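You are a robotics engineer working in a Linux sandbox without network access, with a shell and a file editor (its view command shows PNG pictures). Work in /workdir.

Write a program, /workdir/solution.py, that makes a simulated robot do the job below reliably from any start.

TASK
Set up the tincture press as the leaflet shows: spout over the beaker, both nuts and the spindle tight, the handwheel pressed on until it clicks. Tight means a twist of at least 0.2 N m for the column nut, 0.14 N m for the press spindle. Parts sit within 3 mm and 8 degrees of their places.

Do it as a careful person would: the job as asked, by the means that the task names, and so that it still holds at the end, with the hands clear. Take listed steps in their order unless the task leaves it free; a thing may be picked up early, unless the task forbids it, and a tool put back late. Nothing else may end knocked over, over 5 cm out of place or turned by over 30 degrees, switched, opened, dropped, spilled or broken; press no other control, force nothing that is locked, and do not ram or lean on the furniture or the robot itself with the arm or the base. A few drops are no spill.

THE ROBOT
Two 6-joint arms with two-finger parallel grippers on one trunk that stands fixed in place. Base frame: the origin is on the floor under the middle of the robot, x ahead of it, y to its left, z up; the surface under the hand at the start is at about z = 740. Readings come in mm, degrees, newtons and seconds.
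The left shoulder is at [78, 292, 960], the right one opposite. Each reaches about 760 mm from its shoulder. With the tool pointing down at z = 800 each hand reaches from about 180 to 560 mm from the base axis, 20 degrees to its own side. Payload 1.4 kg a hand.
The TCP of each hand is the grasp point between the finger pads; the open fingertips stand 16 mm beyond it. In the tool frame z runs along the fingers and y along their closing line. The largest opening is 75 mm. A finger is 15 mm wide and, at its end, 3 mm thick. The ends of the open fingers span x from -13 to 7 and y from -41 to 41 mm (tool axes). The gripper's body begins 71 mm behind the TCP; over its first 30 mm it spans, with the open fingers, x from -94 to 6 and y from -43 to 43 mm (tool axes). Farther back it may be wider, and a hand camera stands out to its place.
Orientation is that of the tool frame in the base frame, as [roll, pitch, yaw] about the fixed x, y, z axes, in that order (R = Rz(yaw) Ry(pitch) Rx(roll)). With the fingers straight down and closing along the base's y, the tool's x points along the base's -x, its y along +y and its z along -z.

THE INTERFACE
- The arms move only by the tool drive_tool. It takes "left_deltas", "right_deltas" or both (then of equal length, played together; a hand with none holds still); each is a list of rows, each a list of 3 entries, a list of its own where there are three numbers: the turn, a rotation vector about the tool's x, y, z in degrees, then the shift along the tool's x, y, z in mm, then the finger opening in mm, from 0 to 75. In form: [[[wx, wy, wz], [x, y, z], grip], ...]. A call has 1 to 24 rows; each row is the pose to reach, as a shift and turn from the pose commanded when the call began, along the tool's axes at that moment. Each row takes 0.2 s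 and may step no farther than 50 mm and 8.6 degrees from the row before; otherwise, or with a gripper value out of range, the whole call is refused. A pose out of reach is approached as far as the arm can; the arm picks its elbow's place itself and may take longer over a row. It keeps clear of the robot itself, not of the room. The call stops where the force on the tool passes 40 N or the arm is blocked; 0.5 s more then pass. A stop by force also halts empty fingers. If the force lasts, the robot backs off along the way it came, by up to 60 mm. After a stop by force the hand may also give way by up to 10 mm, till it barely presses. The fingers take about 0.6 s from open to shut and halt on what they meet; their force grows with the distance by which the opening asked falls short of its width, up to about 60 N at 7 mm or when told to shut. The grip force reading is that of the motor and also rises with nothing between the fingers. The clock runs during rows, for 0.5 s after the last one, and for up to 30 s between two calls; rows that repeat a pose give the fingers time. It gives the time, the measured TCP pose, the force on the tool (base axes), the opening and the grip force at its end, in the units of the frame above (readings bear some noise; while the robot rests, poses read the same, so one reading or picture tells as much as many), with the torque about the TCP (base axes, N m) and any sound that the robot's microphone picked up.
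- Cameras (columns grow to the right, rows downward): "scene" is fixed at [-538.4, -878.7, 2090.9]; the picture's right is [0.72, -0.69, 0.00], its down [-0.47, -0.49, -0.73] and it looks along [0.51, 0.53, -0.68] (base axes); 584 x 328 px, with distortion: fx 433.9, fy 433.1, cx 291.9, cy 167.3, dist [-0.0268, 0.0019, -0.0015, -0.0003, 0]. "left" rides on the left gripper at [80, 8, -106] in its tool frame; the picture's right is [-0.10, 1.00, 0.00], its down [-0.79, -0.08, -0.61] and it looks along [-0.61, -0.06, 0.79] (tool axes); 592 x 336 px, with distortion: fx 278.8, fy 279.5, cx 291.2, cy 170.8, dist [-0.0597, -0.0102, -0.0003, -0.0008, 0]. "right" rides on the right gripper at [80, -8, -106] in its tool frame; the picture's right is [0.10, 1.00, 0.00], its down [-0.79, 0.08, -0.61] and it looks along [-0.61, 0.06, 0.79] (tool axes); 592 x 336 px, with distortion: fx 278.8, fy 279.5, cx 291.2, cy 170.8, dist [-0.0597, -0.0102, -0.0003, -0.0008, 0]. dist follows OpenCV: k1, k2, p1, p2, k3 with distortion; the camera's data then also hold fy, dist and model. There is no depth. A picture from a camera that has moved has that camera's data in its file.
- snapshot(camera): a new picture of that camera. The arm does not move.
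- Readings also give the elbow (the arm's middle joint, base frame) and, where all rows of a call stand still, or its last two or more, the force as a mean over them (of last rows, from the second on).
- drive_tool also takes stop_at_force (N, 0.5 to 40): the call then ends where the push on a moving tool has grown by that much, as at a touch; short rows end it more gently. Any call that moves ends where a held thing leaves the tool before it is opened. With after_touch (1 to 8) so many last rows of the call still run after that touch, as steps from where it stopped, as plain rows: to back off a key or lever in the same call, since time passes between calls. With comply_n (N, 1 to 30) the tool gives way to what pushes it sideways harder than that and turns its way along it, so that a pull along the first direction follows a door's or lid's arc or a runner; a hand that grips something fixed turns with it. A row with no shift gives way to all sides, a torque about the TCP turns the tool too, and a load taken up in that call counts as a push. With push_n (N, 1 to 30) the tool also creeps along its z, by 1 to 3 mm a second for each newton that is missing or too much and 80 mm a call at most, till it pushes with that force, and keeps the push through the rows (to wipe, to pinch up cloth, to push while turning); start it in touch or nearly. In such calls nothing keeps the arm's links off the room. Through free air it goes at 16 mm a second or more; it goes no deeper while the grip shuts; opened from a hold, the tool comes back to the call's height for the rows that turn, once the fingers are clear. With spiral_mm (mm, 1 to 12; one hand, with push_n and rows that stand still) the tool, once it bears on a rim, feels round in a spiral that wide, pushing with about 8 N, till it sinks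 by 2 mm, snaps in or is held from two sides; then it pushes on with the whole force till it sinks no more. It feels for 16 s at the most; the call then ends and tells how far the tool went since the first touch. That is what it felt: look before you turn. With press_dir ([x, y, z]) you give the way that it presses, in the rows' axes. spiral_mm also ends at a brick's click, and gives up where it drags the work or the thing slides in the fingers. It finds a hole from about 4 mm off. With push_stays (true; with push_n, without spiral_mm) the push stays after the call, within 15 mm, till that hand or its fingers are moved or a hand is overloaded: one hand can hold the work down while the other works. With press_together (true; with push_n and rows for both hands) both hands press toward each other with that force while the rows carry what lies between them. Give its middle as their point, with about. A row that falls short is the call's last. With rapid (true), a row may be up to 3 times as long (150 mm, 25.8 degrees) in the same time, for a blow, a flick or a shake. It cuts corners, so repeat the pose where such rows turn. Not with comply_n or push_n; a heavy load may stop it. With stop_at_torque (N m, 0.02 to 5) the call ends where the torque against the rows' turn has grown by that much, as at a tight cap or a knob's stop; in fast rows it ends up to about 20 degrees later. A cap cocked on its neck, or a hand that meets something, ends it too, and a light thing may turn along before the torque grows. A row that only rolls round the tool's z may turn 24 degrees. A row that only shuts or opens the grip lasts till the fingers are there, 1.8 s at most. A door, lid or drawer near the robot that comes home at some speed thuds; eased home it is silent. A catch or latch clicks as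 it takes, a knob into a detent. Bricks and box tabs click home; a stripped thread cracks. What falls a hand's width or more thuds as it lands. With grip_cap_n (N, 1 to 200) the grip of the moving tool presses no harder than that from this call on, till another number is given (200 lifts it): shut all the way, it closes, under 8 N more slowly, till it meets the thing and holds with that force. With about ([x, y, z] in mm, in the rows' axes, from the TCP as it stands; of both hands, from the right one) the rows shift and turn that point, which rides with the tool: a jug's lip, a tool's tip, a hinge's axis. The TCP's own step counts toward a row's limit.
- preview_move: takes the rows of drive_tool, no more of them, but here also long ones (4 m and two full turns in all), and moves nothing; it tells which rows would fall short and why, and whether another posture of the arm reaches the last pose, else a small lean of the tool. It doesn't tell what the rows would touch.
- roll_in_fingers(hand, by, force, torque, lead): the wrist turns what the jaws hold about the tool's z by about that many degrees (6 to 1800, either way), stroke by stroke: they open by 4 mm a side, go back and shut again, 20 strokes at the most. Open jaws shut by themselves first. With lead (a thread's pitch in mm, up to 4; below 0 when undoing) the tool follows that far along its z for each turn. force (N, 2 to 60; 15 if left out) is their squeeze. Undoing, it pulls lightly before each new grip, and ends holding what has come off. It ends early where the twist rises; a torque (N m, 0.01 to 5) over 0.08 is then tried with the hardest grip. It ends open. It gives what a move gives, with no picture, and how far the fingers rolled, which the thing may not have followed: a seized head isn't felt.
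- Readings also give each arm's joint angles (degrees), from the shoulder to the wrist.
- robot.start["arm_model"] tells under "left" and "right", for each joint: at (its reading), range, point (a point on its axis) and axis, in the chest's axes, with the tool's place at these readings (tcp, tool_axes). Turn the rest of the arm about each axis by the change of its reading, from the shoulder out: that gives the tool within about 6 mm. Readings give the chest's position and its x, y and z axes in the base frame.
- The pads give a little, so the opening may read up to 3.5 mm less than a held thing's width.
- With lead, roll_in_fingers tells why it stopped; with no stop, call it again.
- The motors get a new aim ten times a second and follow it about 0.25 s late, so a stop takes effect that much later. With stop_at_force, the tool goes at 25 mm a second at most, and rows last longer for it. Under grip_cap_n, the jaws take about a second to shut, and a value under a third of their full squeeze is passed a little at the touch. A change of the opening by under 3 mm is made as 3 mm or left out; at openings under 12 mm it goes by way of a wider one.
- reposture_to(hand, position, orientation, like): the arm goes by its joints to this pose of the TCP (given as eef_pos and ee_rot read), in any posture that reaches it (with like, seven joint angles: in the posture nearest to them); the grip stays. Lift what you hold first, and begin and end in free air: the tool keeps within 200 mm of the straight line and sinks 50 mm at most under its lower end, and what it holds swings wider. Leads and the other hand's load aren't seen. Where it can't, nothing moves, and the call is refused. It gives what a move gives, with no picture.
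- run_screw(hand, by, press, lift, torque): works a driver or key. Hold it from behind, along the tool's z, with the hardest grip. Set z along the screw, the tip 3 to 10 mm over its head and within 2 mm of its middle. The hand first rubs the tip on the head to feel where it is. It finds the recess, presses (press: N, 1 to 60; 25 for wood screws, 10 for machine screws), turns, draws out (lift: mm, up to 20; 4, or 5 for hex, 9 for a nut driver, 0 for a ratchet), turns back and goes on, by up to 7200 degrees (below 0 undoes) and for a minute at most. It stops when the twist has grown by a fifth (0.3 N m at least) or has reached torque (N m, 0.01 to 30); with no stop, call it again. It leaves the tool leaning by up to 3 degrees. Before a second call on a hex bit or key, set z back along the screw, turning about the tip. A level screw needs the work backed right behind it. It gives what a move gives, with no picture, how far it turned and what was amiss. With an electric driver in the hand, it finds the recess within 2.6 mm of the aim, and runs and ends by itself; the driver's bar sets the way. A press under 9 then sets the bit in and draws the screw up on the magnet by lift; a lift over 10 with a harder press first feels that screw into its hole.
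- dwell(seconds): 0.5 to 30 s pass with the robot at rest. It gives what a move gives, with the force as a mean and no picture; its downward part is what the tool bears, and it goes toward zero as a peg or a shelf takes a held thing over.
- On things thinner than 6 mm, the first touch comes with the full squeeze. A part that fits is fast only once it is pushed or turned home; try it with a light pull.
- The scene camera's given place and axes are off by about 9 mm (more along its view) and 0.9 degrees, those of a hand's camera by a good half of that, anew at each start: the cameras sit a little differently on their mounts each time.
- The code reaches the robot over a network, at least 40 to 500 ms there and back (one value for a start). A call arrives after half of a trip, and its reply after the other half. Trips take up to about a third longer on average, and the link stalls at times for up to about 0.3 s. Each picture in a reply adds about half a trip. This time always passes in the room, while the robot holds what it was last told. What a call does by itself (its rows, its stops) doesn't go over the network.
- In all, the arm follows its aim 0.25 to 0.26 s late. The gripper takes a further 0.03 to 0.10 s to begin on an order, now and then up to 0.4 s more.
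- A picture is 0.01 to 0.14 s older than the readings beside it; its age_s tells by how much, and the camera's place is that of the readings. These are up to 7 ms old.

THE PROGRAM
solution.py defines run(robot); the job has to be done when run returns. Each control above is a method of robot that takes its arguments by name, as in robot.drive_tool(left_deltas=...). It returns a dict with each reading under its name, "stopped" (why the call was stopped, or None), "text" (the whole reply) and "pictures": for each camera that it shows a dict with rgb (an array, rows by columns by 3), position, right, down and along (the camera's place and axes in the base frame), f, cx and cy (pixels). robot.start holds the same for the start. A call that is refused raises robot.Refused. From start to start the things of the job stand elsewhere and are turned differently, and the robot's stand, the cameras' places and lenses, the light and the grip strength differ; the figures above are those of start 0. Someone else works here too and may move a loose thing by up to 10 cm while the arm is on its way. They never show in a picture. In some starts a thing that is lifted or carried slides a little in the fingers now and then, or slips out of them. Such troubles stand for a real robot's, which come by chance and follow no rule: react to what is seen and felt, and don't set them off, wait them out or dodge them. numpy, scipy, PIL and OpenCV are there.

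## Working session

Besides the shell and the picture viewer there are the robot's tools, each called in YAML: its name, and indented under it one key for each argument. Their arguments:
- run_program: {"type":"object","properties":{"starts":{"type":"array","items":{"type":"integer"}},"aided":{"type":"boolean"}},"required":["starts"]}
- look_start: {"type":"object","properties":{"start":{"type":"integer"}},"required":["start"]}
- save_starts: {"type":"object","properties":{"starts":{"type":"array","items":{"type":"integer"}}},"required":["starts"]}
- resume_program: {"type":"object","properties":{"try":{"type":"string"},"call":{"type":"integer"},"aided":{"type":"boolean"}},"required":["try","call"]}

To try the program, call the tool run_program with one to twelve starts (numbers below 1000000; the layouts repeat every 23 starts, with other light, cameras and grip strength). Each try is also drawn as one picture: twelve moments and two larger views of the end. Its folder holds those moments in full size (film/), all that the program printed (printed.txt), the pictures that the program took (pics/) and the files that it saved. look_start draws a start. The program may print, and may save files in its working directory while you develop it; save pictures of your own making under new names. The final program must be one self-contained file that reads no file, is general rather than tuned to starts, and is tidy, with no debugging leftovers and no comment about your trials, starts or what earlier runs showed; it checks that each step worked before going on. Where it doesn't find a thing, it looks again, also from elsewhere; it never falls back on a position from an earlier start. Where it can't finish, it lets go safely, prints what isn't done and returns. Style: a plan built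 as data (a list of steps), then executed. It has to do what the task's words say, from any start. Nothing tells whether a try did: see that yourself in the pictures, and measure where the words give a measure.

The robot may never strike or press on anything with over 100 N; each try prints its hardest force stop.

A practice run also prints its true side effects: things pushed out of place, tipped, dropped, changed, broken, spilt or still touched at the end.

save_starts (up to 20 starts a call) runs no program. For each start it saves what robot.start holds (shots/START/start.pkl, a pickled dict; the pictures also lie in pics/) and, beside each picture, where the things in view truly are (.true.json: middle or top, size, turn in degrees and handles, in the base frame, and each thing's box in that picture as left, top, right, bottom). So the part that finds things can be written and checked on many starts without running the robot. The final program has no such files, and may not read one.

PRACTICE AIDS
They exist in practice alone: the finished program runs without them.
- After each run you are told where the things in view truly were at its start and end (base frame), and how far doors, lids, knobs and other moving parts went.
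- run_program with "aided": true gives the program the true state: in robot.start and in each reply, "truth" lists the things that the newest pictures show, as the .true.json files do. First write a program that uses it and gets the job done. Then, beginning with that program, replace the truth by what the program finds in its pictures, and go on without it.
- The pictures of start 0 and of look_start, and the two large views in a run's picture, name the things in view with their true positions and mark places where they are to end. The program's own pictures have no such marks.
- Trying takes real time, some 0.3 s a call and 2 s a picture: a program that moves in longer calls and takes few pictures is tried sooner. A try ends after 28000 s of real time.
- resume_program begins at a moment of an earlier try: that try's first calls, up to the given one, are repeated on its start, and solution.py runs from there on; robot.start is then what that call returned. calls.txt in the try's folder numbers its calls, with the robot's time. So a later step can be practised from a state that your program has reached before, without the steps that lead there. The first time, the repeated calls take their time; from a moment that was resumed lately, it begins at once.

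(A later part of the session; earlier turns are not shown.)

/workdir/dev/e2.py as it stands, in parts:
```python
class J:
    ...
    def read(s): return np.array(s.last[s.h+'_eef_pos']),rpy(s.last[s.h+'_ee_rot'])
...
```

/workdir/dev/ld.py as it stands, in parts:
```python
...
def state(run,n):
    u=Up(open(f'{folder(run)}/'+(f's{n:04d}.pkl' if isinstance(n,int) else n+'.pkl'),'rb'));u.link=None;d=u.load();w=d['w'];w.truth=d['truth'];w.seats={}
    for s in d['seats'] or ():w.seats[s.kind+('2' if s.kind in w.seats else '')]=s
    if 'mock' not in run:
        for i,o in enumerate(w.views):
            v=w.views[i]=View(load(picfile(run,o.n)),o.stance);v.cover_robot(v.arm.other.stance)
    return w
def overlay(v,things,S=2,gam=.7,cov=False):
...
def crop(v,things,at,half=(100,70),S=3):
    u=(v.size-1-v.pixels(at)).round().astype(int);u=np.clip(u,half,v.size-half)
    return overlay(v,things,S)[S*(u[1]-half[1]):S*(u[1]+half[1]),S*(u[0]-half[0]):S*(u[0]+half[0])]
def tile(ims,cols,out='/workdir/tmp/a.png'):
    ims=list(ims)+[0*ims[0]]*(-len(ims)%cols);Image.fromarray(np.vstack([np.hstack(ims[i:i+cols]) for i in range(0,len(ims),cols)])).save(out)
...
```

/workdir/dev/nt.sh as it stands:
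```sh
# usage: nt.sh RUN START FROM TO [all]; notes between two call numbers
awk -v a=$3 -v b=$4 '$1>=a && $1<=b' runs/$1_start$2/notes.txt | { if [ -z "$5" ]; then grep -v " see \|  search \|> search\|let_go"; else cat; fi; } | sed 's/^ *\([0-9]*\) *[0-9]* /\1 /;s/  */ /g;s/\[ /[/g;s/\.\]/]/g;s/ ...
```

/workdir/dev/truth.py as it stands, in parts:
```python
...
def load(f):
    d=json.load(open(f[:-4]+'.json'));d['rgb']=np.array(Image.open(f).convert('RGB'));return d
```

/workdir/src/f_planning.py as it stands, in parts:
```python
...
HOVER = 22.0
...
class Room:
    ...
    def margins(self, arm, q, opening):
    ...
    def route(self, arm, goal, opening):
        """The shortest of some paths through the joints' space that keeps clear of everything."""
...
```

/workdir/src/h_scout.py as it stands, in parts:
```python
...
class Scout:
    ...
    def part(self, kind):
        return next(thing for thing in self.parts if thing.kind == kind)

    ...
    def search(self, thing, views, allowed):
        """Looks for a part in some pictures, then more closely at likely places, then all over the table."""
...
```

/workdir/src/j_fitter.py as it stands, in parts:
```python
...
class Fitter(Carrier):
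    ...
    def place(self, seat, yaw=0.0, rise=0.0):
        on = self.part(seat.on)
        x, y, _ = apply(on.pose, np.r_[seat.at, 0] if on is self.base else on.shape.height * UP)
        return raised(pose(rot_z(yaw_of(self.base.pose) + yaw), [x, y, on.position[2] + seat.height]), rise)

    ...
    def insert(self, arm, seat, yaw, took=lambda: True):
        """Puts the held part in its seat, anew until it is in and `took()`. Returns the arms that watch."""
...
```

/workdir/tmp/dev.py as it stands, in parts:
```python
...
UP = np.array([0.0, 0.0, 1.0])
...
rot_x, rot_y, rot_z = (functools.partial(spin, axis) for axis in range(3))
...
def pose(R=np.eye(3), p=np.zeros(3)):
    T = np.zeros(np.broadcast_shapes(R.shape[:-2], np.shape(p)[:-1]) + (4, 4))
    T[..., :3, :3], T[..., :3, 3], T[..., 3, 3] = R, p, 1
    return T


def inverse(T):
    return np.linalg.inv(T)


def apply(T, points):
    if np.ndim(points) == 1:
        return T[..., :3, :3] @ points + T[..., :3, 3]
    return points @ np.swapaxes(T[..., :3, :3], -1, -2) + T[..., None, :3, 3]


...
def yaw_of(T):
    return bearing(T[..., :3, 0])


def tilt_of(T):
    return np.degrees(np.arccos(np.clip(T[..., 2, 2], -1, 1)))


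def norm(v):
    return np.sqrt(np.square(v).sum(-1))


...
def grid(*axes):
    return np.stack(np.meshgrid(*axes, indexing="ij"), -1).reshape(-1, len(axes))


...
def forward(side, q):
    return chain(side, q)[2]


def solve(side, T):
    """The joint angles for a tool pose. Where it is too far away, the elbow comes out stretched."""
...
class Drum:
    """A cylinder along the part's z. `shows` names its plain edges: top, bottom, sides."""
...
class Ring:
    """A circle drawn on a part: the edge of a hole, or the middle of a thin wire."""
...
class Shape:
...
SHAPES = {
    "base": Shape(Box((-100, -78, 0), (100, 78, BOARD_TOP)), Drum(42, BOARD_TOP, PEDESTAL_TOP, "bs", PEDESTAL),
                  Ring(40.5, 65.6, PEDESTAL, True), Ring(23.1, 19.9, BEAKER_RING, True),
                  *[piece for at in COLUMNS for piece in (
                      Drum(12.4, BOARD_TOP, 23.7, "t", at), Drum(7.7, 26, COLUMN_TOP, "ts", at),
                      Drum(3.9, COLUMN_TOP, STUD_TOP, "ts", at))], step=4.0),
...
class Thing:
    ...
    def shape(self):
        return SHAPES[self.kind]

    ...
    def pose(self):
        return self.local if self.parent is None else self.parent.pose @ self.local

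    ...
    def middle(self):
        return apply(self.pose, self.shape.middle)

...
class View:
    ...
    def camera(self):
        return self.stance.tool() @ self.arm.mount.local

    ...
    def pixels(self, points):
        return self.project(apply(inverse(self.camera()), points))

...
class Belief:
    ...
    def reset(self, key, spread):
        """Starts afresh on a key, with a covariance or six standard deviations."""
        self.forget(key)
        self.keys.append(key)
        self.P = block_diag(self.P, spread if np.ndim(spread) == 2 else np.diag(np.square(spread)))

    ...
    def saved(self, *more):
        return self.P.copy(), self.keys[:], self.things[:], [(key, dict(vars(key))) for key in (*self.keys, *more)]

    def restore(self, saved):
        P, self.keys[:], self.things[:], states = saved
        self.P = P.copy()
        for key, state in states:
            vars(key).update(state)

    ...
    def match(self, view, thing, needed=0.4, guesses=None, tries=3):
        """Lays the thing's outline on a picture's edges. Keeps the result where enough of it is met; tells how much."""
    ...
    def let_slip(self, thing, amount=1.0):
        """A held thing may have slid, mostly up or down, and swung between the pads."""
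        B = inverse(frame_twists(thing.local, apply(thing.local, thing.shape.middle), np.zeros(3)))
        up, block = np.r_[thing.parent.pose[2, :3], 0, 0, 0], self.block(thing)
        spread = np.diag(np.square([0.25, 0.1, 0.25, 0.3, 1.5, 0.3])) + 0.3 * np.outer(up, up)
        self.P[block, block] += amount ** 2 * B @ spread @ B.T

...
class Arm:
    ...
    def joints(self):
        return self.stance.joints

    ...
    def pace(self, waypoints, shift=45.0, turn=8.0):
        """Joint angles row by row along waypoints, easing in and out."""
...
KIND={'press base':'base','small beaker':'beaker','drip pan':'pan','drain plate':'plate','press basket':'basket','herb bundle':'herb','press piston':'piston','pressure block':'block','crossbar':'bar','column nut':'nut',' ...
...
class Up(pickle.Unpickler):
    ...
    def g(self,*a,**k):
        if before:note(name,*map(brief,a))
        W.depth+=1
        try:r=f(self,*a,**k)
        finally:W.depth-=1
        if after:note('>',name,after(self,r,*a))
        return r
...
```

View /workdir/tmp/a.png

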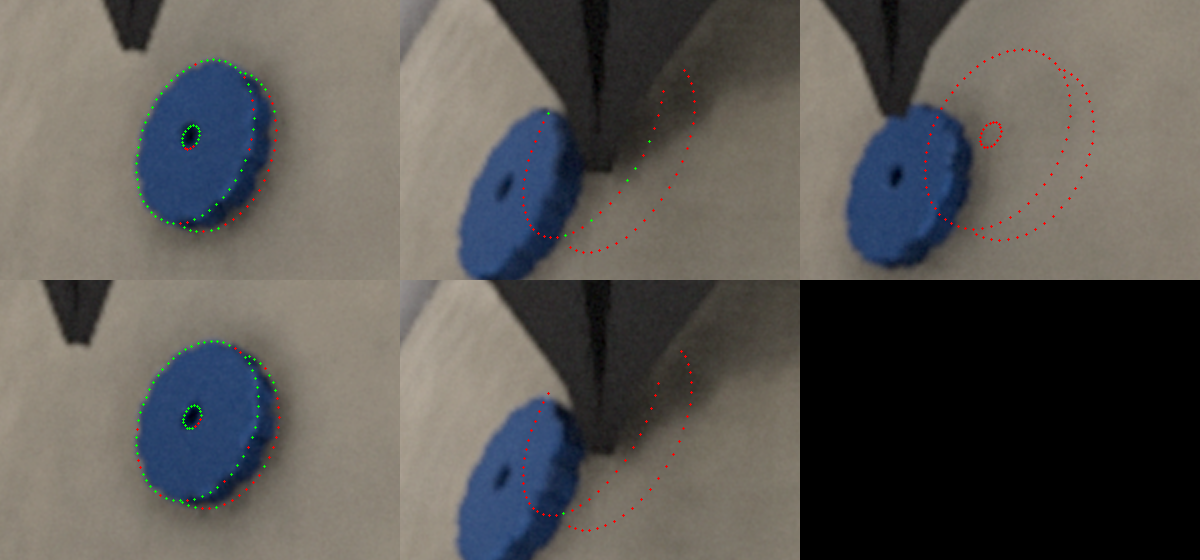

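```bash
cd /workdir && python - <<'E'
import sys;sys.path.insert(0,'/workdir/dev')
from ld import *
ims=[]
for s,kind,a,b in [(7,'plate',355,379),(18,'plate',210,233),(3,'bar',562,568),(10,'bar',726,738),(20,'bar',486,498)]:
  for f in sorted(glob.glob(f'/workdir/runs/020_start{s}/s[0-9]*.pkl')):
    n=int(f[-8:-4])
    if not a<=n<=b:continue
    w=state(f'020_start{s}',n);t=w.part(kind);arm=w.views[0].arm;tips=apply(arm.pose,grid([-8.,7],[0],[16]))
    if tips[:,2].min()>775:continue
    tr=[x for x in w.truth if KIND[x['name']]==kind]
    print(s,n,'tip',tips.mean(0).round(),'true',tr and tr[0]['centre'],'roll',round(np.degrees(np.arcsin(arm.pose[2,1]/max(np.sin(np.radians(180-tilt_of(arm.pose))),1e-3)*.9999))),'pitch',round(180-tilt_of(arm.pose)),'q3',arm.joints[2].round())
    if (s,n) in[(7,358),(7,370),(18,222),(3,565),(10,729),(20,490)] or len(ims)<0:pass
    ims.append((s,n,crop(w.views[0],[],tips.mean(0),S=2)))
sel={}
for s,n,im in ims:sel.setdefault((s,n//10 if s in(7,18) else 0),im)
print(list(sel));tile(list(sel.values())[:9],3)
E
```

```text
7 358 tip [ 716. -212.  753.] true [727.0, -200.0, 745.0] roll 89 pitch 50 q3 74.0
7 360 tip [ 673. -212.  742.] true [727.0, -200.0, 745.0] roll 89 pitch 49 q3 89.0
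7 370 tip [ 698. -223.  754.] true [693.0, -217.0, 745.0] roll -88 pitch 40 q3 71.0
7 372 tip [ 660. -245.  752.] true [658.0, -236.0, 745.0] roll -89 pitch 40 q3 88.0
7 374 tip [ 626. -267.  751.] true [626.0, -257.0, 745.0] roll -88 pitch 40 q3 101.0
7 376 tip [ 580. -296.  741.] true [601.0, -261.0, 745.0] roll -88 pitch 37 q3 112.0
7 379 tip [ 554. -301.  771.] true [601.0, -261.0, 745.0] roll -88 pitch 35 q3 118.0
18 213 tip [726. 305. 742.] true [752.0, 312.0, 745.0] roll -89 pitch 49 q3 71.0
18 222 tip [731. 305. 754.] true [717.0, 309.0, 745.0] roll -89 pitch 56 q3 76.0
18 224 tip [689. 305. 754.] true [679.0, 308.0, 745.0] roll -89 pitch 56 q3 92.0
18 226 tip [644. 304. 753.] true [639.0, 307.0, 745.0] roll -89 pitch 55 q3 106.0
18 228 tip [603. 304. 753.] true [600.0, 308.0, 745.0] roll -89 pitch 55 q3 118.0
18 230 tip [560. 305. 753.] true [560.0, 308.0, 745.0] roll -89 pitch 55 q3 129.0
3 565 tip [ 604. -377.  742.] true [739.0, -388.0, 751.0] roll -89 pitch 26 q3 86.0
10 729 tip [ 590. -300.  760.] true [587.0, -298.0, 751.0] roll -89 pitch 14 q3 71.0
10 731 tip [ 567. -267.  761.] true [569.0, -274.0, 751.0] roll -86 pitch 14 q3 79.0
10 733 tip [ 526. -236.  751.] true [553.0, -257.0, 751.0] roll -79 pitch 11 q3 87.0
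10 735 tip [ 507. -216.  741.] true [553.0, -257.0, 751.0] roll -80 pitch 10 q3 92.0
20 489 tip [ 628. -145.  759.] true [695.0, -158.0, 751.0] roll -89 pitch 30 q3 77.0
20 491 tip [ 588. -126.  759.] true [659.0, -146.0, 751.0] roll -88 pitch 29 q3 88.0
20 493 tip [ 556. -108.  759.] true [626.0, -134.0, 751.0] roll -89 pitch 30 q3 96.0
20 495 tip [521. -92. 759.] true [593.0, -119.0, 751.0] roll -89 pitch 30 q3 104.0
[(7, 35), (7, 36), (7, 37), (18, 21), (18, 22), (18, 23), (3, 0), (10, 0), (20, 0)]
```

View /workdir/tmp/a.png

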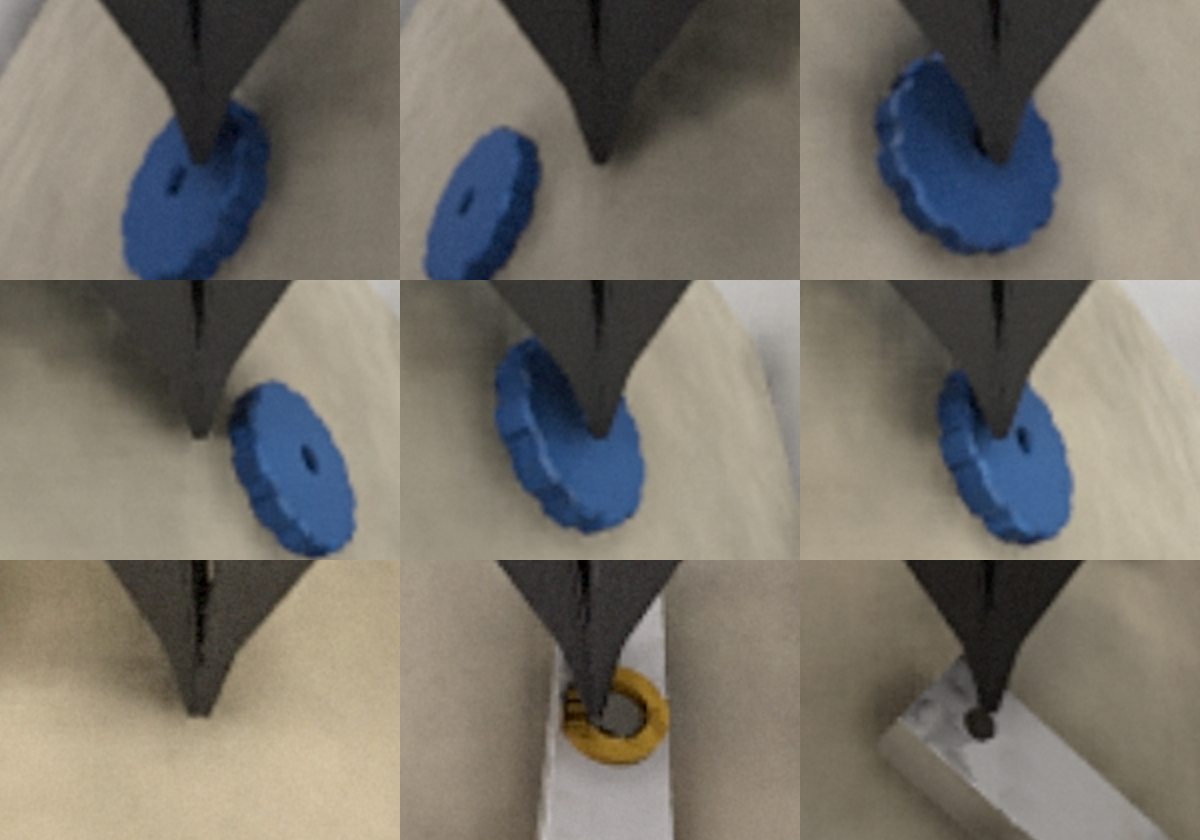

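```bash
cd /workdir && grep -l "left the tool\|slipped" runs/*/notes.txt runs/*/printed.txt 2>/dev/null | tr '\n' ' '; grep -h "left the tool\|slipped\|thud" runs/*/notes.txt runs/*/printed.txt | cut -c1-160 | head; echo; grep -c "> grasp True" runs/020_start*/notes.txt | tr '\n' ' ' ; python - <<'E'
import sys;sys.path.insert(0,'/workdir/dev')
from ld import *
w=state('020_start9',403);seat=w.seats['pan'];L=w.arms[0];th=seat.thing
path=w.room.route(L,solve('left',w.place(seat,0,seat.entry+HOVER)@inverse(th.local)),L.opening);rows=np.array(L.pace(path))
for r in rows:print((forward('left',r)@th.local)[:3,3].round(),round(tilt_of(forward('left',r)@th.local)),w.room.margins(L,r[None],3).round())
print([(t.kind,t.middle.round().tolist()) for t in w.things if t.middle[1]>-50])
n=min(int(f[-8:-4]) for f in glob.glob('/workdir/runs/020_start9/s04[0-9]*.pkl') if int(f[-8:-4])>404)
w=state('020_start9',n);print([x for x in w.truth if x['name'] in('drip pan','pressure block')]);tile([overlay(w.views[0],[],1)],1)
E
```

```text
runs/014_start12/notes.txt runs/014_start13/notes.txt runs/014_start6/notes.txt runs/017_start23/notes.txt runs/017_start7/notes.txt runs/018_start11/notes.txt runs/018_start14/notes.txt runs/018_start3/notes.txt runs/018_start5/notes.txt runs/020_start10/notes.txt runs/020_start11/notes.txt runs/020_start18/notes.txt runs/020_start2/notes.txt runs/020_start4/notes.txt runs/020_start7/notes.txt runs/020_start9/notes.txt   # 96 drive_tool heard: thud
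  # 113 drive_tool heard: thud | stops so far: 1, the hardest at 40 N | stopped in row 1 (right hand): the force on the tool passed its limit at 40 N (the readi
  # 46 drive_tool heard: thud
  # 26 drive_tool heard: thud | stopped in row 12 (right hand): the held thing left the tool; the commanded pose is now the measured one
<run_path>.Setback: stopped in row 12 (right hand): the held thing left the tool; the commanded pose is now the measured one
  # 139 drive_tool stopped in row 12 (right hand): the held thing left the tool; the commanded pose is now the measured one
<run_path>.Setback: stopped in row 12 (right hand): the held thing left the tool; the commanded pose is now the measured one
  # 89 drive_tool heard: thud
  # 26 drive_tool heard: thud | stopped in row 18 (right hand): the held thing left the tool; the commanded pose is now the measured one
<run_path>.Setback: stopped in row 18 (right hand): the held thing left the tool; the commanded pose is now the measured one

runs/020_start0/notes.txt:9 runs/020_start1/notes.txt:6 runs/020_start10/notes.txt:19 runs/020_start11/notes.txt:3 runs/020_start18/notes.txt:6 runs/020_start2/notes.txt:9 runs/020_start20/notes.txt:18 runs/020_start3/notes.txt:15 runs/020_start4/notes.txt:6 runs/020_start5/notes.txt:5 runs/020_start7/notes.txt:11 runs/020_start9/notes.txt:7 [475. 335. 799.] 1 [40.]
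[462. 322. 815.] 2 [40.]
[457. 303. 822.] 3 [37.]
[451. 284. 829.] 4 [40.]
[445. 264. 835.] 5 [40.]
[437. 245. 842.] 5 [40.]
[428. 225. 849.] 6 [40.]
[417. 206. 856.] 6 [40.]
[406. 187. 863.] 6 [40.]
[393. 169. 871.] 5 [40.]
[378. 151. 878.] 5 [40.]
[362. 133. 886.] 4 [40.]
[344. 116. 893.] 3 [39.]
[325. 101. 901.] 2 [40.]
[305.  86. 910.] 0 [40.]
[337.  63. 895.] 0 [40.]
[368.  41. 873.] 0 [39.]
[396.  21. 846.] 0 [19.]
[409.  12. 830.] 0 [9.]
[('block', [309.0, 208.0, 752.0]), ('plate', [317.0, 410.0, 745.0]), ('herb', [438.0, 230.0, 764.0]), ('wheel', [305.0, 306.0, 749.0]), ('piston', [690.0, 275.0, 755.0]), ('base', [428.0, 2.0, 843.0]), ('pan', [491.0, 347.0, 792.0]), ('basket', [516.0, 476.0, 775.0]), ('beaker', [467.0, -23.0, 780.0])]
[{'name': 'drip pan', 'centre': [313.0, 201.0, 768.0], 'size': [76.0, 100.0, 22.0], 'yaw': 77.0, 'tilt': 159, 'foot_top_z': [739.0, 797.0], 'handles': [[279.0, 209.0, 781.0]]}, {'name': 'pressure block', 'centre': [283.0, 206.0, 752.0], 'size': [44.0, 44.0, 24.0], 'yaw': -49.0, 'tilt': 0, 'foot_top_z': [740.0, 764.0]}]
```

View /workdir/tmp/a.png

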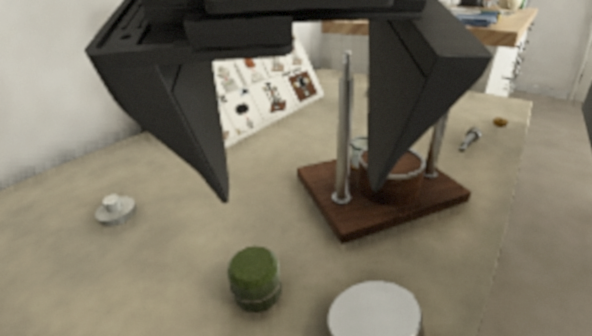

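```bash
cd /workdir && for f in runs/*/notes.txt; do grep -H -B3 "left the tool\|slipped" $f | grep -v Setback | grep "left the tool\|slipped\|grasp" | sed 's/runs.//; s/.notes.txt//; s/  */ /g; s/; the commanded.*//' | cut -c1-150; done; ls runs | wc -l; ls runs | cut -d_ -f1 | uniq -c | tr '\n' ' '
```

```text
014_start12: # 26 drive_tool heard: thud | stopped in row 12 (right hand): the held thing left the tool
014_start13: # 139 drive_tool stopped in row 12 (right hand): the held thing left the tool
014_start6: # 26 drive_tool heard: thud | stopped in row 18 (right hand): the held thing left the tool
017_start23: # 215 drive_tool stopped in row 19 (left hand): the held thing left the tool
017_start23:FAILED nut stopped in row 19 (left hand): the held thing left the tool
017_start23: # 361 drive_tool stopped in row 12 (left hand): the held thing left the tool
017_start23:FAILED nut stopped in row 12 (left hand): the held thing left the tool
017_start7: # 229 drive_tool stopped in row 22 (right hand): the held thing left the tool
017_start7:FAILED nut stopped in row 22 (right hand): the held thing left the tool
018_start11: 45 99 # drive_tool stopped in row 6 (left hand): the held thing left the tool
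018_start11: 45 99 SETBACK stopped in row 6 (left hand): the held thing left the tool
018_start14: 63 139 # drive_tool stopped in row 4 (left hand): the held thing left the tool
018_start14: 63 139 SETBACK stopped in row 4 (left hand): the held thing left the tool
018_start14: 653 1508 # drive_tool stopped in row 16 (left hand): the held thing left the tool
018_start3: 64 116 # drive_tool stopped in row 8 (left hand): the held thing left the tool
018_start3: 64 116 SETBACK stopped in row 8 (left hand): the held thing left the tool
018_start3: 85 156 # drive_tool stopped in row 7 (left hand): the held thing left the tool
018_start3: 85 156 SETBACK stopped in row 7 (left hand): the held thing left the tool
018_start5: 43 86 # drive_tool stopped in row 9 (right hand): the held thing left the tool
018_start5: 43 86 SETBACK stopped in row 9 (right hand): the held thing left the tool
018_start5- 68 132 > grasp local[ 9. 0.4 30.8] open39.4 pitch20 beaker s0.82 e[2 0 1] z65 t1/0
018_start5: 69 136 # drive_tool stopped in row 6 (left hand): the held thing left the tool
018_start5: 69 136 SETBACK stopped in row 6 (left hand): the held thing left the tool
020_start10: 45 100 # drive_tool stopped in row 6 (left hand): the held thing left the tool
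020_start10: 64 133 # drive_tool stopped in row 4 (left hand): the held thing left the tool
020_start11: 60 130 # drive_tool stopped in row 7 (left hand): the held thing left the tool
020_start11: 82 178 # drive_tool stopped in row 8 (left hand): the held thing left the tool
020_start18: 48 108 # drive_tool stopped in row 7 (right hand): the held thing left the tool
020_start18: 70 160 # drive_tool stopped in row 6 (left hand): the held thing left the tool
020_start2: 48 101 # drive_tool stopped in row 6 (right hand): the held thing left the tool
020_start4: 64 140 # drive_tool stopped in row 8 (left hand): the held thing left the tool
020_start4: 83 181 # drive_tool stopped in row 9 (left hand): the held thing left the tool
020_start7: 66 166 # drive_tool stopped in row 6 (right hand): the held thing left the tool
020_start7: 85 211 # drive_tool stopped in row 5 (left hand): the held thing left the tool
020_start9: 47 103 # drive_tool stopped in row 8 (left hand): the held thing left the tool
020_start9: 69 145 # drive_tool stopped in row 9 (left hand): the held thing left the tool
020_start9- 403 793 > grasp True local[ 7. 37.6 22.1] open3.2 pitch29 pan s0.75 e[10 4 0] z52 t1/1 y1
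020_start9: 404 800 # drive_tool stopped in row 9 (left hand): the held thing left the tool
020_start9: 404 800 SETBACK stopped in row 9 (left hand): the held thing left the tool
78
      1 003       1 004       1 005       1 006       1 007       1 008       2 009      12 010       2 011       4 012       4 013       6 014       1 015      10 016       7 017      10 018       2 019      12 020 
```

```bash
cd /workdir && cat > tmp/t35.py <<'E'
import sys;sys.path.insert(0,'/workdir/dev')
from ld import *
for d in sorted(glob.glob(f'/workdir/runs/{sys.argv[1]}_start*')):
    prev=None;out=[];carries=0
    for f in sorted(glob.glob(d+'/s[0-9]*.pkl')):
        n=int(f[-8:-4]);u=Up(open(f,'rb'));u.link=None;D=u.load();w=D['w']
        a=next((a for a in w.arms if a.held is not None),None)
        if a is None:prev=None;continue
        t=a.held;tr=sorted([x for x in D['truth'] if KIND[x['name']]==t.kind],key=lambda x:norm(x['centre']-t.middle))
        cur=(n,t.kind,apply(t.local,t.shape.middle),t.local[:3,2],a.pose[:3,3],tr[0]['tilt'] if tr else -1,t.support)
        if prev and prev[1]==t.kind and norm(cur[4]-prev[4])>60:
            carries+=1
            dp=cur[2]-prev[2];da=np.degrees(np.arccos(np.clip(cur[3]@prev[3],-1,1)))
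            if norm(dp)>1.8 or da>3 or (t.kind!='spindle' and cur[5]>4):out.append(f'{n}:{t.kind} d{dp.round(1)} a{da:.0f} true{prev[5]}>{cur[5]} s{t.support:.2f}')
        prev=cur
    print(d[-7:],carries,'; '.join(out).replace('  ',' '))
E
python tmp/t35.py 020
```

```text
_start0 6 
_start1 7 79:beaker d[ 0.6 0.2 -2.4] a2 true1>1 s0.70; 169:beaker d[ 0.1 0. -0.2] a0 true5>7 s0.56
start10 18 225:beaker d[-0.2 -0.1 -0.1] a1 true5>5 s0.60; 332:beaker d[1.5 0.2 1. ] a5 true5>5 s0.63; 661:block d[-1. -0.2 1.6] a0 true0>2 s0.85
start11 2 110:beaker d[ 1.1 0.2 -2. ] a1 true0>4 s0.72
start18 6 
_start2 7 89:beaker d[-5.3 0.2 -2.4] a22 true1>21 s0.67; 250:beaker d[-0. -0. -0.] a0 true21>20 s1.00
start20 12 47:beaker d[ 1.5 -0.4 -1.1] a2 true0>1 s0.62
_start3 9 101:beaker d[ 1.9 -0.4 -2.3] a1 true0>2 s0.65
_start4 5 
_start5 4 147:pan d[0.7 0.1 2.6] a1 true2>1 s0.75
_start7 9 29:wheel d[-0.1 0.1 -0. ] a0 true1>6 s0.23; 143:beaker d[ 1.3 0.1 -1.3] a1 true1>1 s0.86
_start9 7 97:beaker d[ 1.8 -0. -2.1] a8 true1>13 s0.77
```

```bash
cd /workdir && cat tmp/t22.py; python - <<'E'
import sys;sys.path.insert(0,'/workdir/dev')
from ld import *
ims=[]
for s,n in [(10,225),(3,101),(11,110)]:
    w=state(f'020_start{s}',n);t=w.part('beaker')
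    for v in w.views:
        px=norm(v.pixels(t.middle)-v.pixels(t.middle+20*v.camera()[:3,0]));h=int(px*1.7);S=max(2,round(150/h))
        for th in ([],[t]):ims.append(cv2.resize(crop(v,th,t.middle,(h,h),S),(300,300)))
tile(ims,4)
E
```

```text
import sys;sys.path.insert(0,'/workdir/dev')
from ld import *
ims=[];kind=sys.argv[1]
for a in sys.argv[2:]:
    r,n=a.split(':');w=state(r if '_' in r else '020_start'+r,int(n));t=next((x.held for x in w.arms if x.held is not None and x.held.kind==kind),None) or w.part(kind)
    for v in w.views:
        h=int(np.clip(1.5*t.shape.radius*280/norm(v.camera()[:3,3]-t.middle),24,110));S=max(2,300//(2*h)+1)
        ims+=[cv2.resize(crop(v,th,t.middle,(h,h),S),(290,290),interpolation=cv2.INTER_AREA) for th in ([],w.things)]
tile(ims,4)
```

View /workdir/tmp/a.png

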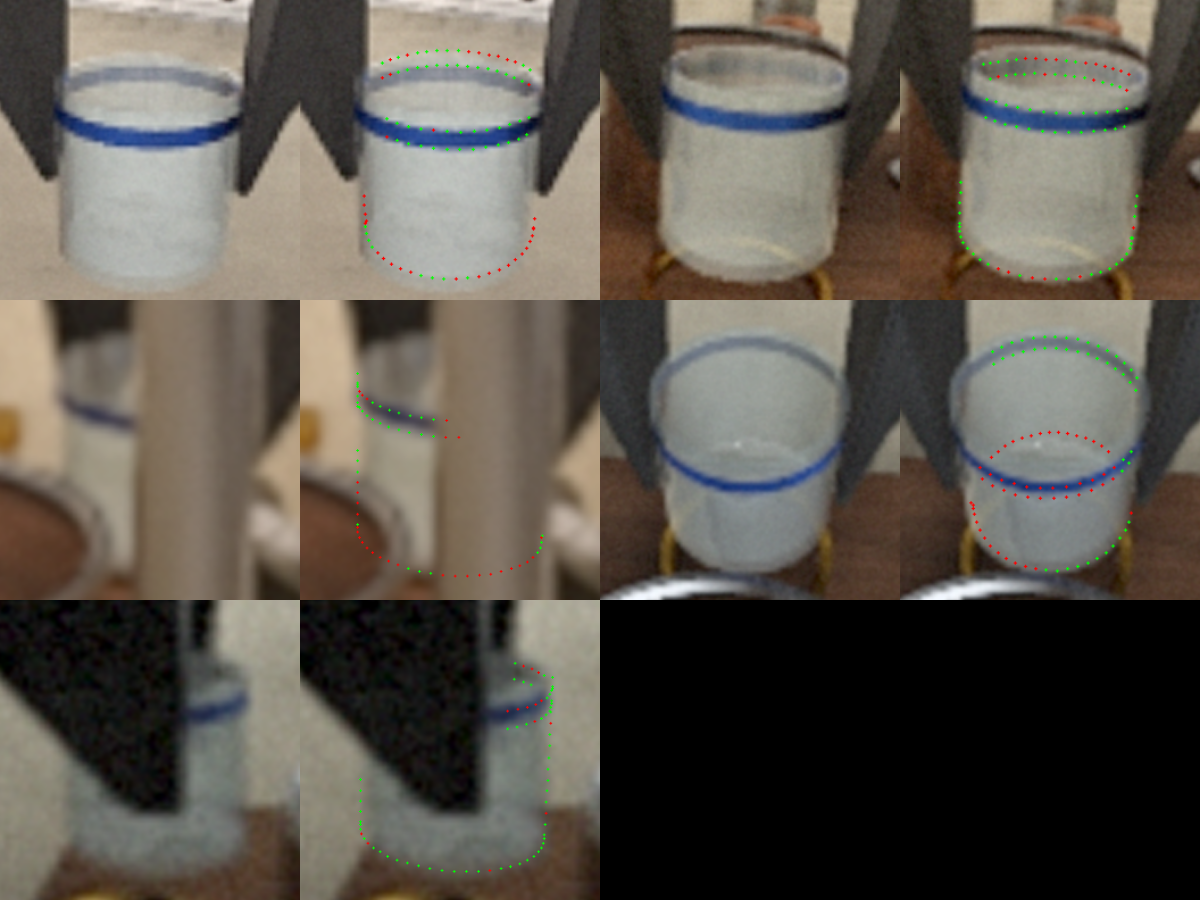

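```bash
cd /workdir && sh dev/nt.sh 020 2 84 125 all | sed 's/base s[0-9.]* e\[[-0-9 ]*\] z[0-9]* t[0-9/]* y[-0-9]*//' | cut -c1-140; python tmp/t22.py beaker 2:89 2:92 2:101; sed -n 1,75p src/g_finding.py
```

```text
89 see l r  beaker s0.67 e[-8 -1 -4] z71 t1/21
92 see l r  beaker s1.00 e[-7 -2 0] z56 t2/21
95 see l r  beaker s1.00 e[-8 -2 0] z49 t1/21
98 see l r  beaker s1.00 e[-7 -2 0] z48 t1/21
101 see l r  beaker s0.98 e[-6 -2 1] z48 t1/21
104 see l r  beaker s1.00 e[-7 -2 0] z49 t1/21
107 see l r  beaker s1.00 e[-6 -2 1] z45 t1/21
107 > touch_down rel[2.3 -5.5 6.2] tilt1.1 yaw-165 beaker s1.00 e[-6 -2 1] z45 t1/21
110 see l r  beaker s1.00 e[-7 -1 1] z45 t1/21
110 > ease_down False rel[2.5 -5.5 6.3] tilt1.0 yaw-165 beaker s1.00 e[-7 -1 1] z45 t1/21 lag[-0.3 1.2 1.6 -1.5 -1.8 -0.3]
113 see l r  beaker s0.98 e[-6 -2 1] z48 t1/21
116 see l r  beaker s1.00 e[-6 -2 1] z46 t1/21
119 see l r  beaker s1.00 e[-6 -2 1] z48 t1/20
122 see l r  beaker s1.00 e[-6 -1 1] z49 t1/20
125 see l r  beaker s1.00 e[-6 -1 2] z50 t1/20


# ---------------------------------------------------------------- finding the parts

# Brightness, red against green and yellow against blue, as logarithms and compared with the table.
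TONES = {"block": (-0.8, 0.51, 0.51), "plate": (-0.7, -0.58, -0.99), "herb": (-1.0, -0.19, 0.3),
         "wheel": (-1.35, -0.04, -0.15), "piston": (0.15, -0.04, -0.11), "base": (-1.0, 0.33, 0.3),
         "rest": (-0.5, 0.22, 0.35), "pan": (-0.2, -0.06, -0.18), "bar": (0.25, -0.06, -0.18),
         "basket": (-0.85, -0.01, -0.02), "nut": (-0.45, 0.24, 0.95), "spindle": (-0.1, -0.06, -0.16),
         "beaker": (-0.05, -0.1, -0.15)}
LANDMARKS = ("block", "plate", "herb", "wheel", "piston", "rest")
# The yaws that a part's footprint tells apart, and the further turns that only its edges do.
YAWS = {"base": ((0, 30, 60, 90, 120, 150), span(180, 6)), "bar": (span(87, 6), (0, -3, 3)),
        "rest": (span(45, 15), (0, -7, 7)), "spindle": (span(85, 10), (0, -5, 5, 180, 175, 185)),
        "pan": ((0,), span(180, 10))}
IN_REACH = np.min([reach_of(side, CELLS) for side in SIGN], 0) < 790


def from_above(view, height, others=()):
    """The picture's tones over the table's cells, as if all in it were at one height, and which cells it shows."""
    points = apply(inverse(view.camera()), np.dstack([CELLS, np.full(CELLS.shape[:2], TABLE + height)]))
    uv = view.project(points)
    tones = np.log(view.sample(uv) + 8) @ np.array([[1 / 3, 1, 0.5], [1 / 3, -1, 0.5], [1 / 3, 0, -1]], np.float32)
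    pieces = [apply(thing.pose, np.vstack(solid.skin())) for thing in others for solid in thing.shape.solids]
    tall = cv2.erode(view.depths([piece for piece in pieces if piece[:, 2].max() > TABLE + 45]), np.ones((9, 9), np.uint8))
    ahead = (points[..., 2] > 40) & (norm(points) < 800)
    return tones, ahead & view.shows(uv, points[..., 2]) & (points[..., 2] < tall[view.index(uv)] + 30)


def table_tone(views):
    """The commonest tone where the table is bound to be."""
    middle = (np.abs(CELLS[..., 0] - 430) < 190) & (np.abs(CELLS[..., 1]) < 450)
    return np.median(np.vstack([tones[shown & middle] for tones, shown in (from_above(v, 0) for v in views)]), 0)


@functools.lru_cache(maxsize=None)
def footprint(kind, yaw):
    """Masks of the cells that a part covers, and of those just around it."""
    shape = SHAPES[kind]
    steps = span(1.1 * shape.radius + 20, CELL)
    body = np.zeros((len(steps), len(steps)), np.uint8)
    for solid in shape.solids[:3 if kind == "spindle" else 1]:
        points = 0.85 * apply(lying(kind, 0, 0, yaw), np.vstack(solid.skin()))[:, 1::-1]
        cv2.fillConvexPoly(body, cv2.convexHull((16 * (points - steps[0]) / CELL).astype(np.int32)), 1, shift=4)
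    apart = CELL * cv2.distanceTransform(1 - body, cv2.DIST_L2, 3) - 0.15 * shape.high[1]
    return [(mask / mask.sum()).astype(np.float32) for mask in (body, (apart > 5) & (apart < 18))]


def colour_fit(views, kind, yaws, others):
    """For each yaw and cell: how much it looks like a part of that colour with bare table around it."""
    tone = np.array(TONES[kind])
    height = 11 if kind == "spindle" else 0.6 * SHAPES[kind].solids[0].corners()[:, 2].max()
    layers = np.zeros((3, *CELLS.shape[:2]), np.float32)
    for view in views:
        tones, shown = from_above(view, height, others)
        shown = shown * (300 / np.maximum(norm(CELLS - view.camera()[:2, 3]), 300)) ** 2
        alike, bare, shaded = (np.exp(-0.5 * np.square((tones - view.arm.table_tone - mean) / spread).sum(-1))
                               for mean, spread in ((tone, [0.45, 0.035, 0.045] + np.abs(tone) * [0, 0.2, 0.22]),
                                                    (0, (0.35, 0.04, 0.05)), (0, (0.7, 0.045, 0.06))))
        layers += shown * np.array([np.ones(bare.shape), np.maximum(alike - bare, 0), shaded])

    def share(layer, mask):
        return cv2.filter2D(layer / np.maximum(layers[0], 0.3), -1, mask) / np.maximum(
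            cv2.filter2D(np.minimum(layers[0] / 0.3, 1), -1, mask), 0.7)

    return np.array([share(layers[1], body) * share(layers[2], around) ** 2
                     for body, around in (footprint(kind, yaw) for yaw in yaws)])


def edge_fit(views, thing, others):
    """How well a thing's outline meets edges at best when it is shifted over the table, and its pose there."""
    reach = 8 + 0.15 * thing.shape.radius + 0.3 * min(thing.shape.height, 70)
    shifts = grid(*[span(reach, max(reach / 9, 2))] * 2).astype(np.float32)
    total, count, T = 0.0, 0.0, thing.pose
    for view in views:
```

View /workdir/tmp/a.png

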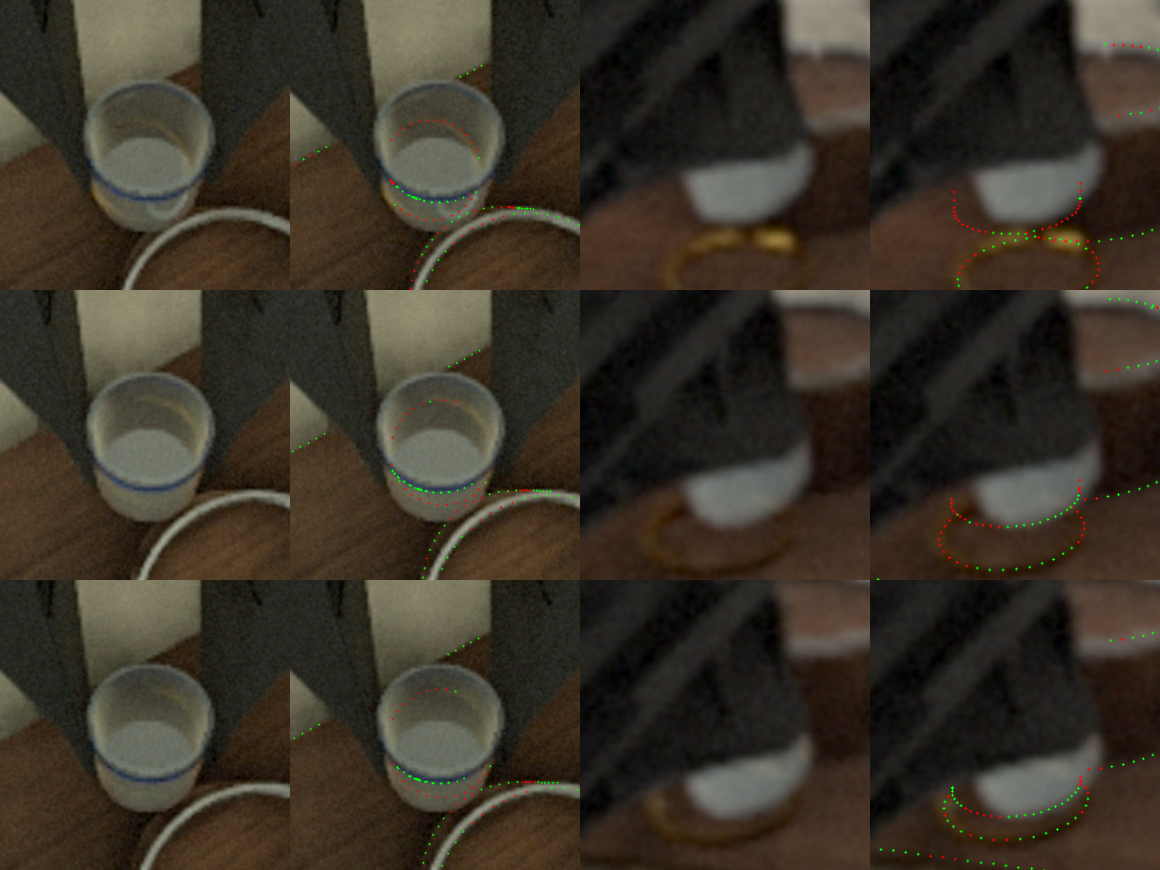

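```bash
cd /workdir && cat > tmp/t36.py <<'E'
import sys;sys.path.insert(0,'/workdir/dev')
from ld import *
import re
cases=[]
for d in sorted(glob.glob('/workdir/runs/020_start*')):
    L=open(d+'/notes.txt').read().split('\n');k=0
    for i,l in enumerate(L):
        if '> grasp True' in l and 'beaker' in l:
            n=int(l.split()[0]);cases.append((d.split('/')[-1],n))
            m=[int(x.split()[0]) for x in L[i+1:i+6] if ' see ' in x and 'beaker' in x and re.search(r'beaker.*t\d+/[012]$',x.strip())]
            cases+=[(d.split('/')[-1],x) for x in m[:1]]
S=[state(*c) for c in cases];print(len(S))
D=lambda s,z=39.6:Drum(20,0,z,s,hollow=True)
models={'now':Shape(D('bs'),Ring(20,31.9),Ring(20,35.7),step=2.5),
'top':Shape(D('tbs'),Ring(20,31.9),Ring(20,35.7),step=2.5),
'top+near':Shape(D('tbs'),Ring(20,31.9,near_half=True),Ring(20,35.7,near_half=True),step=2.5),
'top+near+wire':Shape(D('tbs'),Ring(20,31.9,near_half=True),Ring(20,35.7,near_half=True),Ring(19.5,33.8,wire=True),step=2.5),
'topw+near':Shape(D('bs'),Ring(19.4,39.6,wire=True),Ring(20,31.9,near_half=True),Ring(20,35.7,near_half=True),step=2.5),
'top+wire':Shape(D('tbs'),Ring(19.8,33.8,wire=True),step=2.5),
'wire':Shape(D('bs'),Ring(19.8,33.8,wire=True),step=2.5)}
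def trial(w,swing):
    t=w.part('beaker');v=next(v for v in w.views if v.arm is t.parent);B=w.belief;sv=B.saved()
    t.local=pose(rot_y(swing),[0,0,8])@pose(p=[0,0,-8])@t.local;B.reset(t,(1.5,1.5,1,2,2,2));B.let_slip(t,2)
    s=B.match(v,t,0.0);ax=t.parent.pose[:3,:3].T@UP;z=t.local[:3,2]
    r=(s,np.degrees(np.arctan2(z[0],-z[2])-np.arctan2(ax[0],-ax[2])),apply(t.local,t.shape.middle));B.restore(sv);return r
if __name__=='__main__':
  for name,m in models.items():
    SHAPES['beaker']=m;R=[]
    for w in S:
        t=w.part('beaker');T=t.pose;t.local=inverse(t.parent.pose)@pose(rot_z(yaw_of(T)),t.middle-m.middle)
        good=[trial(w,s) for s in(0,-5,5)];bad=max(r[0] for r in(trial(w,s) for s in(-22,-14,14,22)) if abs(r[1])>8 or not r[0] or 1) 
        badr=[r[0] for r in(trial(w,s) for s in(-22,-14,14,22)) if abs(r[1])>8]
        R.append((np.mean([g[0] for g in good]),np.mean([g[1] for g in good]),np.std([g[1] for g in good]),norm(np.std([g[2] for g in good],0)),max(badr+[0])/max(good[0][0],.01)))
    R=np.array(R);print(f'{name:14s} support {R[:,0].mean():.2f} min {R[:,0].min():.2f} tilt mean {R[:,1].mean():.1f} rms {np.sqrt((R[:,1]**2).mean()):.1f} spread {R[:,2].mean():.2f} pos {R[:,3].mean():.2f} false/true mean {R[:,4].mean():.2f} max {R[:,4].max():.2f}')
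E
time python tmp/t36.py
```

```text
40
now            support 0.70 min 0.44 tilt mean 0.5 rms 2.1 spread 1.04 pos 0.46 false/true mean 0.84 max 1.80
top            support 0.61 min 0.44 tilt mean 0.2 rms 1.6 spread 1.20 pos 0.45 false/true mean 0.88 max 1.74
top+near       support 0.63 min 0.39 tilt mean -0.7 rms 2.1 spread 1.27 pos 0.48 false/true mean 0.98 max 1.94
top+near+wire  support 0.57 min 0.41 tilt mean -0.3 rms 2.2 spread 1.65 pos 0.55 false/true mean 0.88 max 1.94
topw+near      support 0.62 min 0.39 tilt mean -0.8 rms 1.8 spread 0.91 pos 0.42 false/true mean 0.96 max 1.93
top+wire       support 0.59 min 0.42 tilt mean 1.6 rms 2.8 spread 2.25 pos 0.61 false/true mean 0.92 max 1.47
wire           support 0.61 min 0.27 tilt mean 0.5 rms 2.4 spread 2.28 pos 0.79 false/true mean 0.95 max 2.12
real	1m29.920s
user	1m27.888s
sys	0m1.836s
```

```bash
cd /workdir && sed -n 75,160p src/g_finding.py; grep -n "wire" src/*.py | grep -v "^src/b_" | cut -c1-150; cat tmp/ed.py
```

```text
    for view in views:
        points, directions, _ = view.outline(thing, others)
        if len(points) >= 14:
            every = 1 + len(points) // 90
            uv, normals, moves = view.linearise(inverse(view.camera()), apply(T, points[::every]),
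                                                directions[::every] @ T[:3, :3].T)
            weight = len(points) * norm(moves).mean() ** 2
            total += weight * view.edge_score(uv + np.tensordot(shifts, moves[:, :2], (1, 1)), normals, 2.0).mean(1)
            count += weight
    return (total.max() / count, shifted(T, np.r_[shifts[total.argmax()], 0])) if count else (0.0, T)


def sightings(views, kind, allowed, others=(), most=4):
    """Scores and poses of what may be a part of that kind among the allowed cells, the best first."""
    yaws, turns = YAWS.get(kind, ((0,), (0,)))
    maps = colour_fit(views, kind, yaws, others)
    colour, found = maps.max(0) * allowed, []
    floor = max(0.03, 0.3 * colour.max())
    while len(found) < most and colour.max() > floor:
        cell = best_of(-colour)
        yaw = yaws[maps[(slice(None), *cell)].argmax()]
        edges, T = max((edge_fit(views, Thing(kind, lying(kind, *CELLS[cell], yaw + turn)), others) for turn in turns),
                       key=lambda fit: fit[0])
        found.append((colour[cell] * (edges / 0.3) ** 2, T))
        colour[norm(CELLS - CELLS[cell]) < 15 + SHAPES[kind].radius] = 0
    return sorted(found, key=lambda entry: -entry[0])


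def line_up(belief, views, kinds, together):
    """Learns the arms' errors roughly, from boldly coloured parts that several pictures show."""
    seen = [(score, view, Thing(kind, T)) for kind in kinds for view in views
            for score, T in sightings([view], kind, IN_REACH, most=2) if score > 0.25]
    seen.sort(key=lambda entry: -entry[0])
    pixels = np.array([view.pixels(thing.middle) for _, view, thing in seen])
    marks = [next(k for k, (_, _, first) in enumerate(seen)
                  if first.kind == thing.kind and norm(first.middle - thing.middle) < together) for _, _, thing in seen]
    firsts, marks = np.unique(marks, return_inverse=True)
    places = np.array([seen[k][2].middle for k in firsts])
    arms = list(dict.fromkeys(view.arm for view in views))
    roots = [np.linalg.cholesky(offset_prior(arm.side)) for arm in arms]

    def misses(x):
        for arm, root, error in zip(arms, roots, x[:12].reshape(2, 6)):
            arm.offset = root @ error
        points = (places + np.c_[x[12:].reshape(-1, 2), np.zeros(len(places))])[marks]
        shown = {view: view.pixels(points) for view in views}
        return np.array([shown[view][k] for k, (_, view, _) in enumerate(seen)]) - pixels

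    x = np.zeros(12 + 2 * len(places))
    for doubt in (40, 15, 5, 3):
        weights = 0.5 / np.hypot(1, norm(misses(x)) / doubt) ** 2
        x = least_squares(lambda x: np.r_[(misses(x) * weights[:, None]).ravel(), x[:12], x[12:] / 200], x).x
    misses(x)
    for arm in arms:
        belief.reset(arm, 0.2 * offset_prior(arm.side))


def pick_out(belief, views, thing, allowed):
    """Looks for a part among the allowed cells. Where one place stands out, puts it there; else lists the likely ones."""
    others, facing = [other for other in belief.things if other is not thing], thing.pose[:3, 0]
    for other in others:
        if other.parent is None:
            allowed = allowed & (apart_from(other.skin) > 6)
    before, found = belief.saved(thing), []
    for score, T in sightings(views, thing.kind, allowed, others)[:3]:
        if score > 0.03 and not any(norm(entry[1] - Thing(thing.kind, T).middle) < 40 for entry in found):
            alike = likenesses(thing.kind, T)
            belief.put(thing, None, alike[(alike[:, :3, 0] @ facing).argmax()], doubt_on_table(thing.kind, 6))
            weights = np.array([len(view.outline(thing, others)[0]) / norm(view.camera()[:3, 3] - thing.middle) ** 3
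                                for view in views])
            order = np.argsort(-weights)[:4]
            supports = [belief.match(views[k], thing, 0.4) for k in order]
            if thing.kind == "pan":
                belief.find_spout([views[k] for k in order], thing, 180, bearing(facing) - yaw_of(thing.pose))
                supports = [belief.match(views[k], thing, 0.4) for k in order]
            thing.support = supports @ weights[order] / (weights[order].sum() + 1e-12)
            found.append((score * thing.support ** 2, thing.middle, belief.saved(thing), score * thing.support))
            belief.restore(before)
    found.sort(key=lambda entry: -entry[0])
    least, lead = (0.085, 2.5) if len(views) < 13 else (0.04, 1.6)
    if found and found[0][3] > least and (thing.kind == "nut" or all(found[0][0] > lead * rival[0] for rival in found[1:])):
        belief.restore(found[0][2])
        return True, []
    return False, [entry[1] for entry in found]
src/c_vision.py:152:    def find_edges(self, uv, normals, wire, reach):
src/c_vision.py:160:        strength, steps = np.where(wire[:, None], line, step_edge), steps[4:-4]
src/c_vision.py:202:        points, directions, wire = thing.shape.outline(apply(inverse(T), self.camera()[:3, 3]))
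src/c_vision.py:204:        return points[seen], directions[seen], wire[seen]
src/d_belief.py:191:    def evidence(view, thing, points, directions, wire, reach):
src/d_belief.py:196:        shift, clear = view.find_edges(uv, normals, wire, reach)
import sys,glob
def sub(path,old,new,count=1):
    if '/' not in path:path=glob.glob(f'/workdir/src/{path}*.py')[0][9:]
    s=open('/workdir/'+path).read()
    if s.count(old)<1:print('MISSING in',path,':',old[:70]);return
    if s.count(old)>1 and count==1:print('AMBIGUOUS in',path,':',old[:70]);return
    open('/workdir/'+path,'w').write(s.replace(old,new))
def cut(path,a,b,new):
    "replace from the start of a up to (not including) b"
    if '/' not in path:path=glob.glob(f'/workdir/src/{path}*.py')[0][9:]
    s=open('/workdir/'+path).read()
    if s.count(a)!=1:print('BAD START in',path,s.count(a),a[:70]);return
    i=s.index(a);j=len(s) if b is None else s.index(b,i+1)
    open('/workdir/'+path,'w').write(s[:i]+new+s[j:])
```

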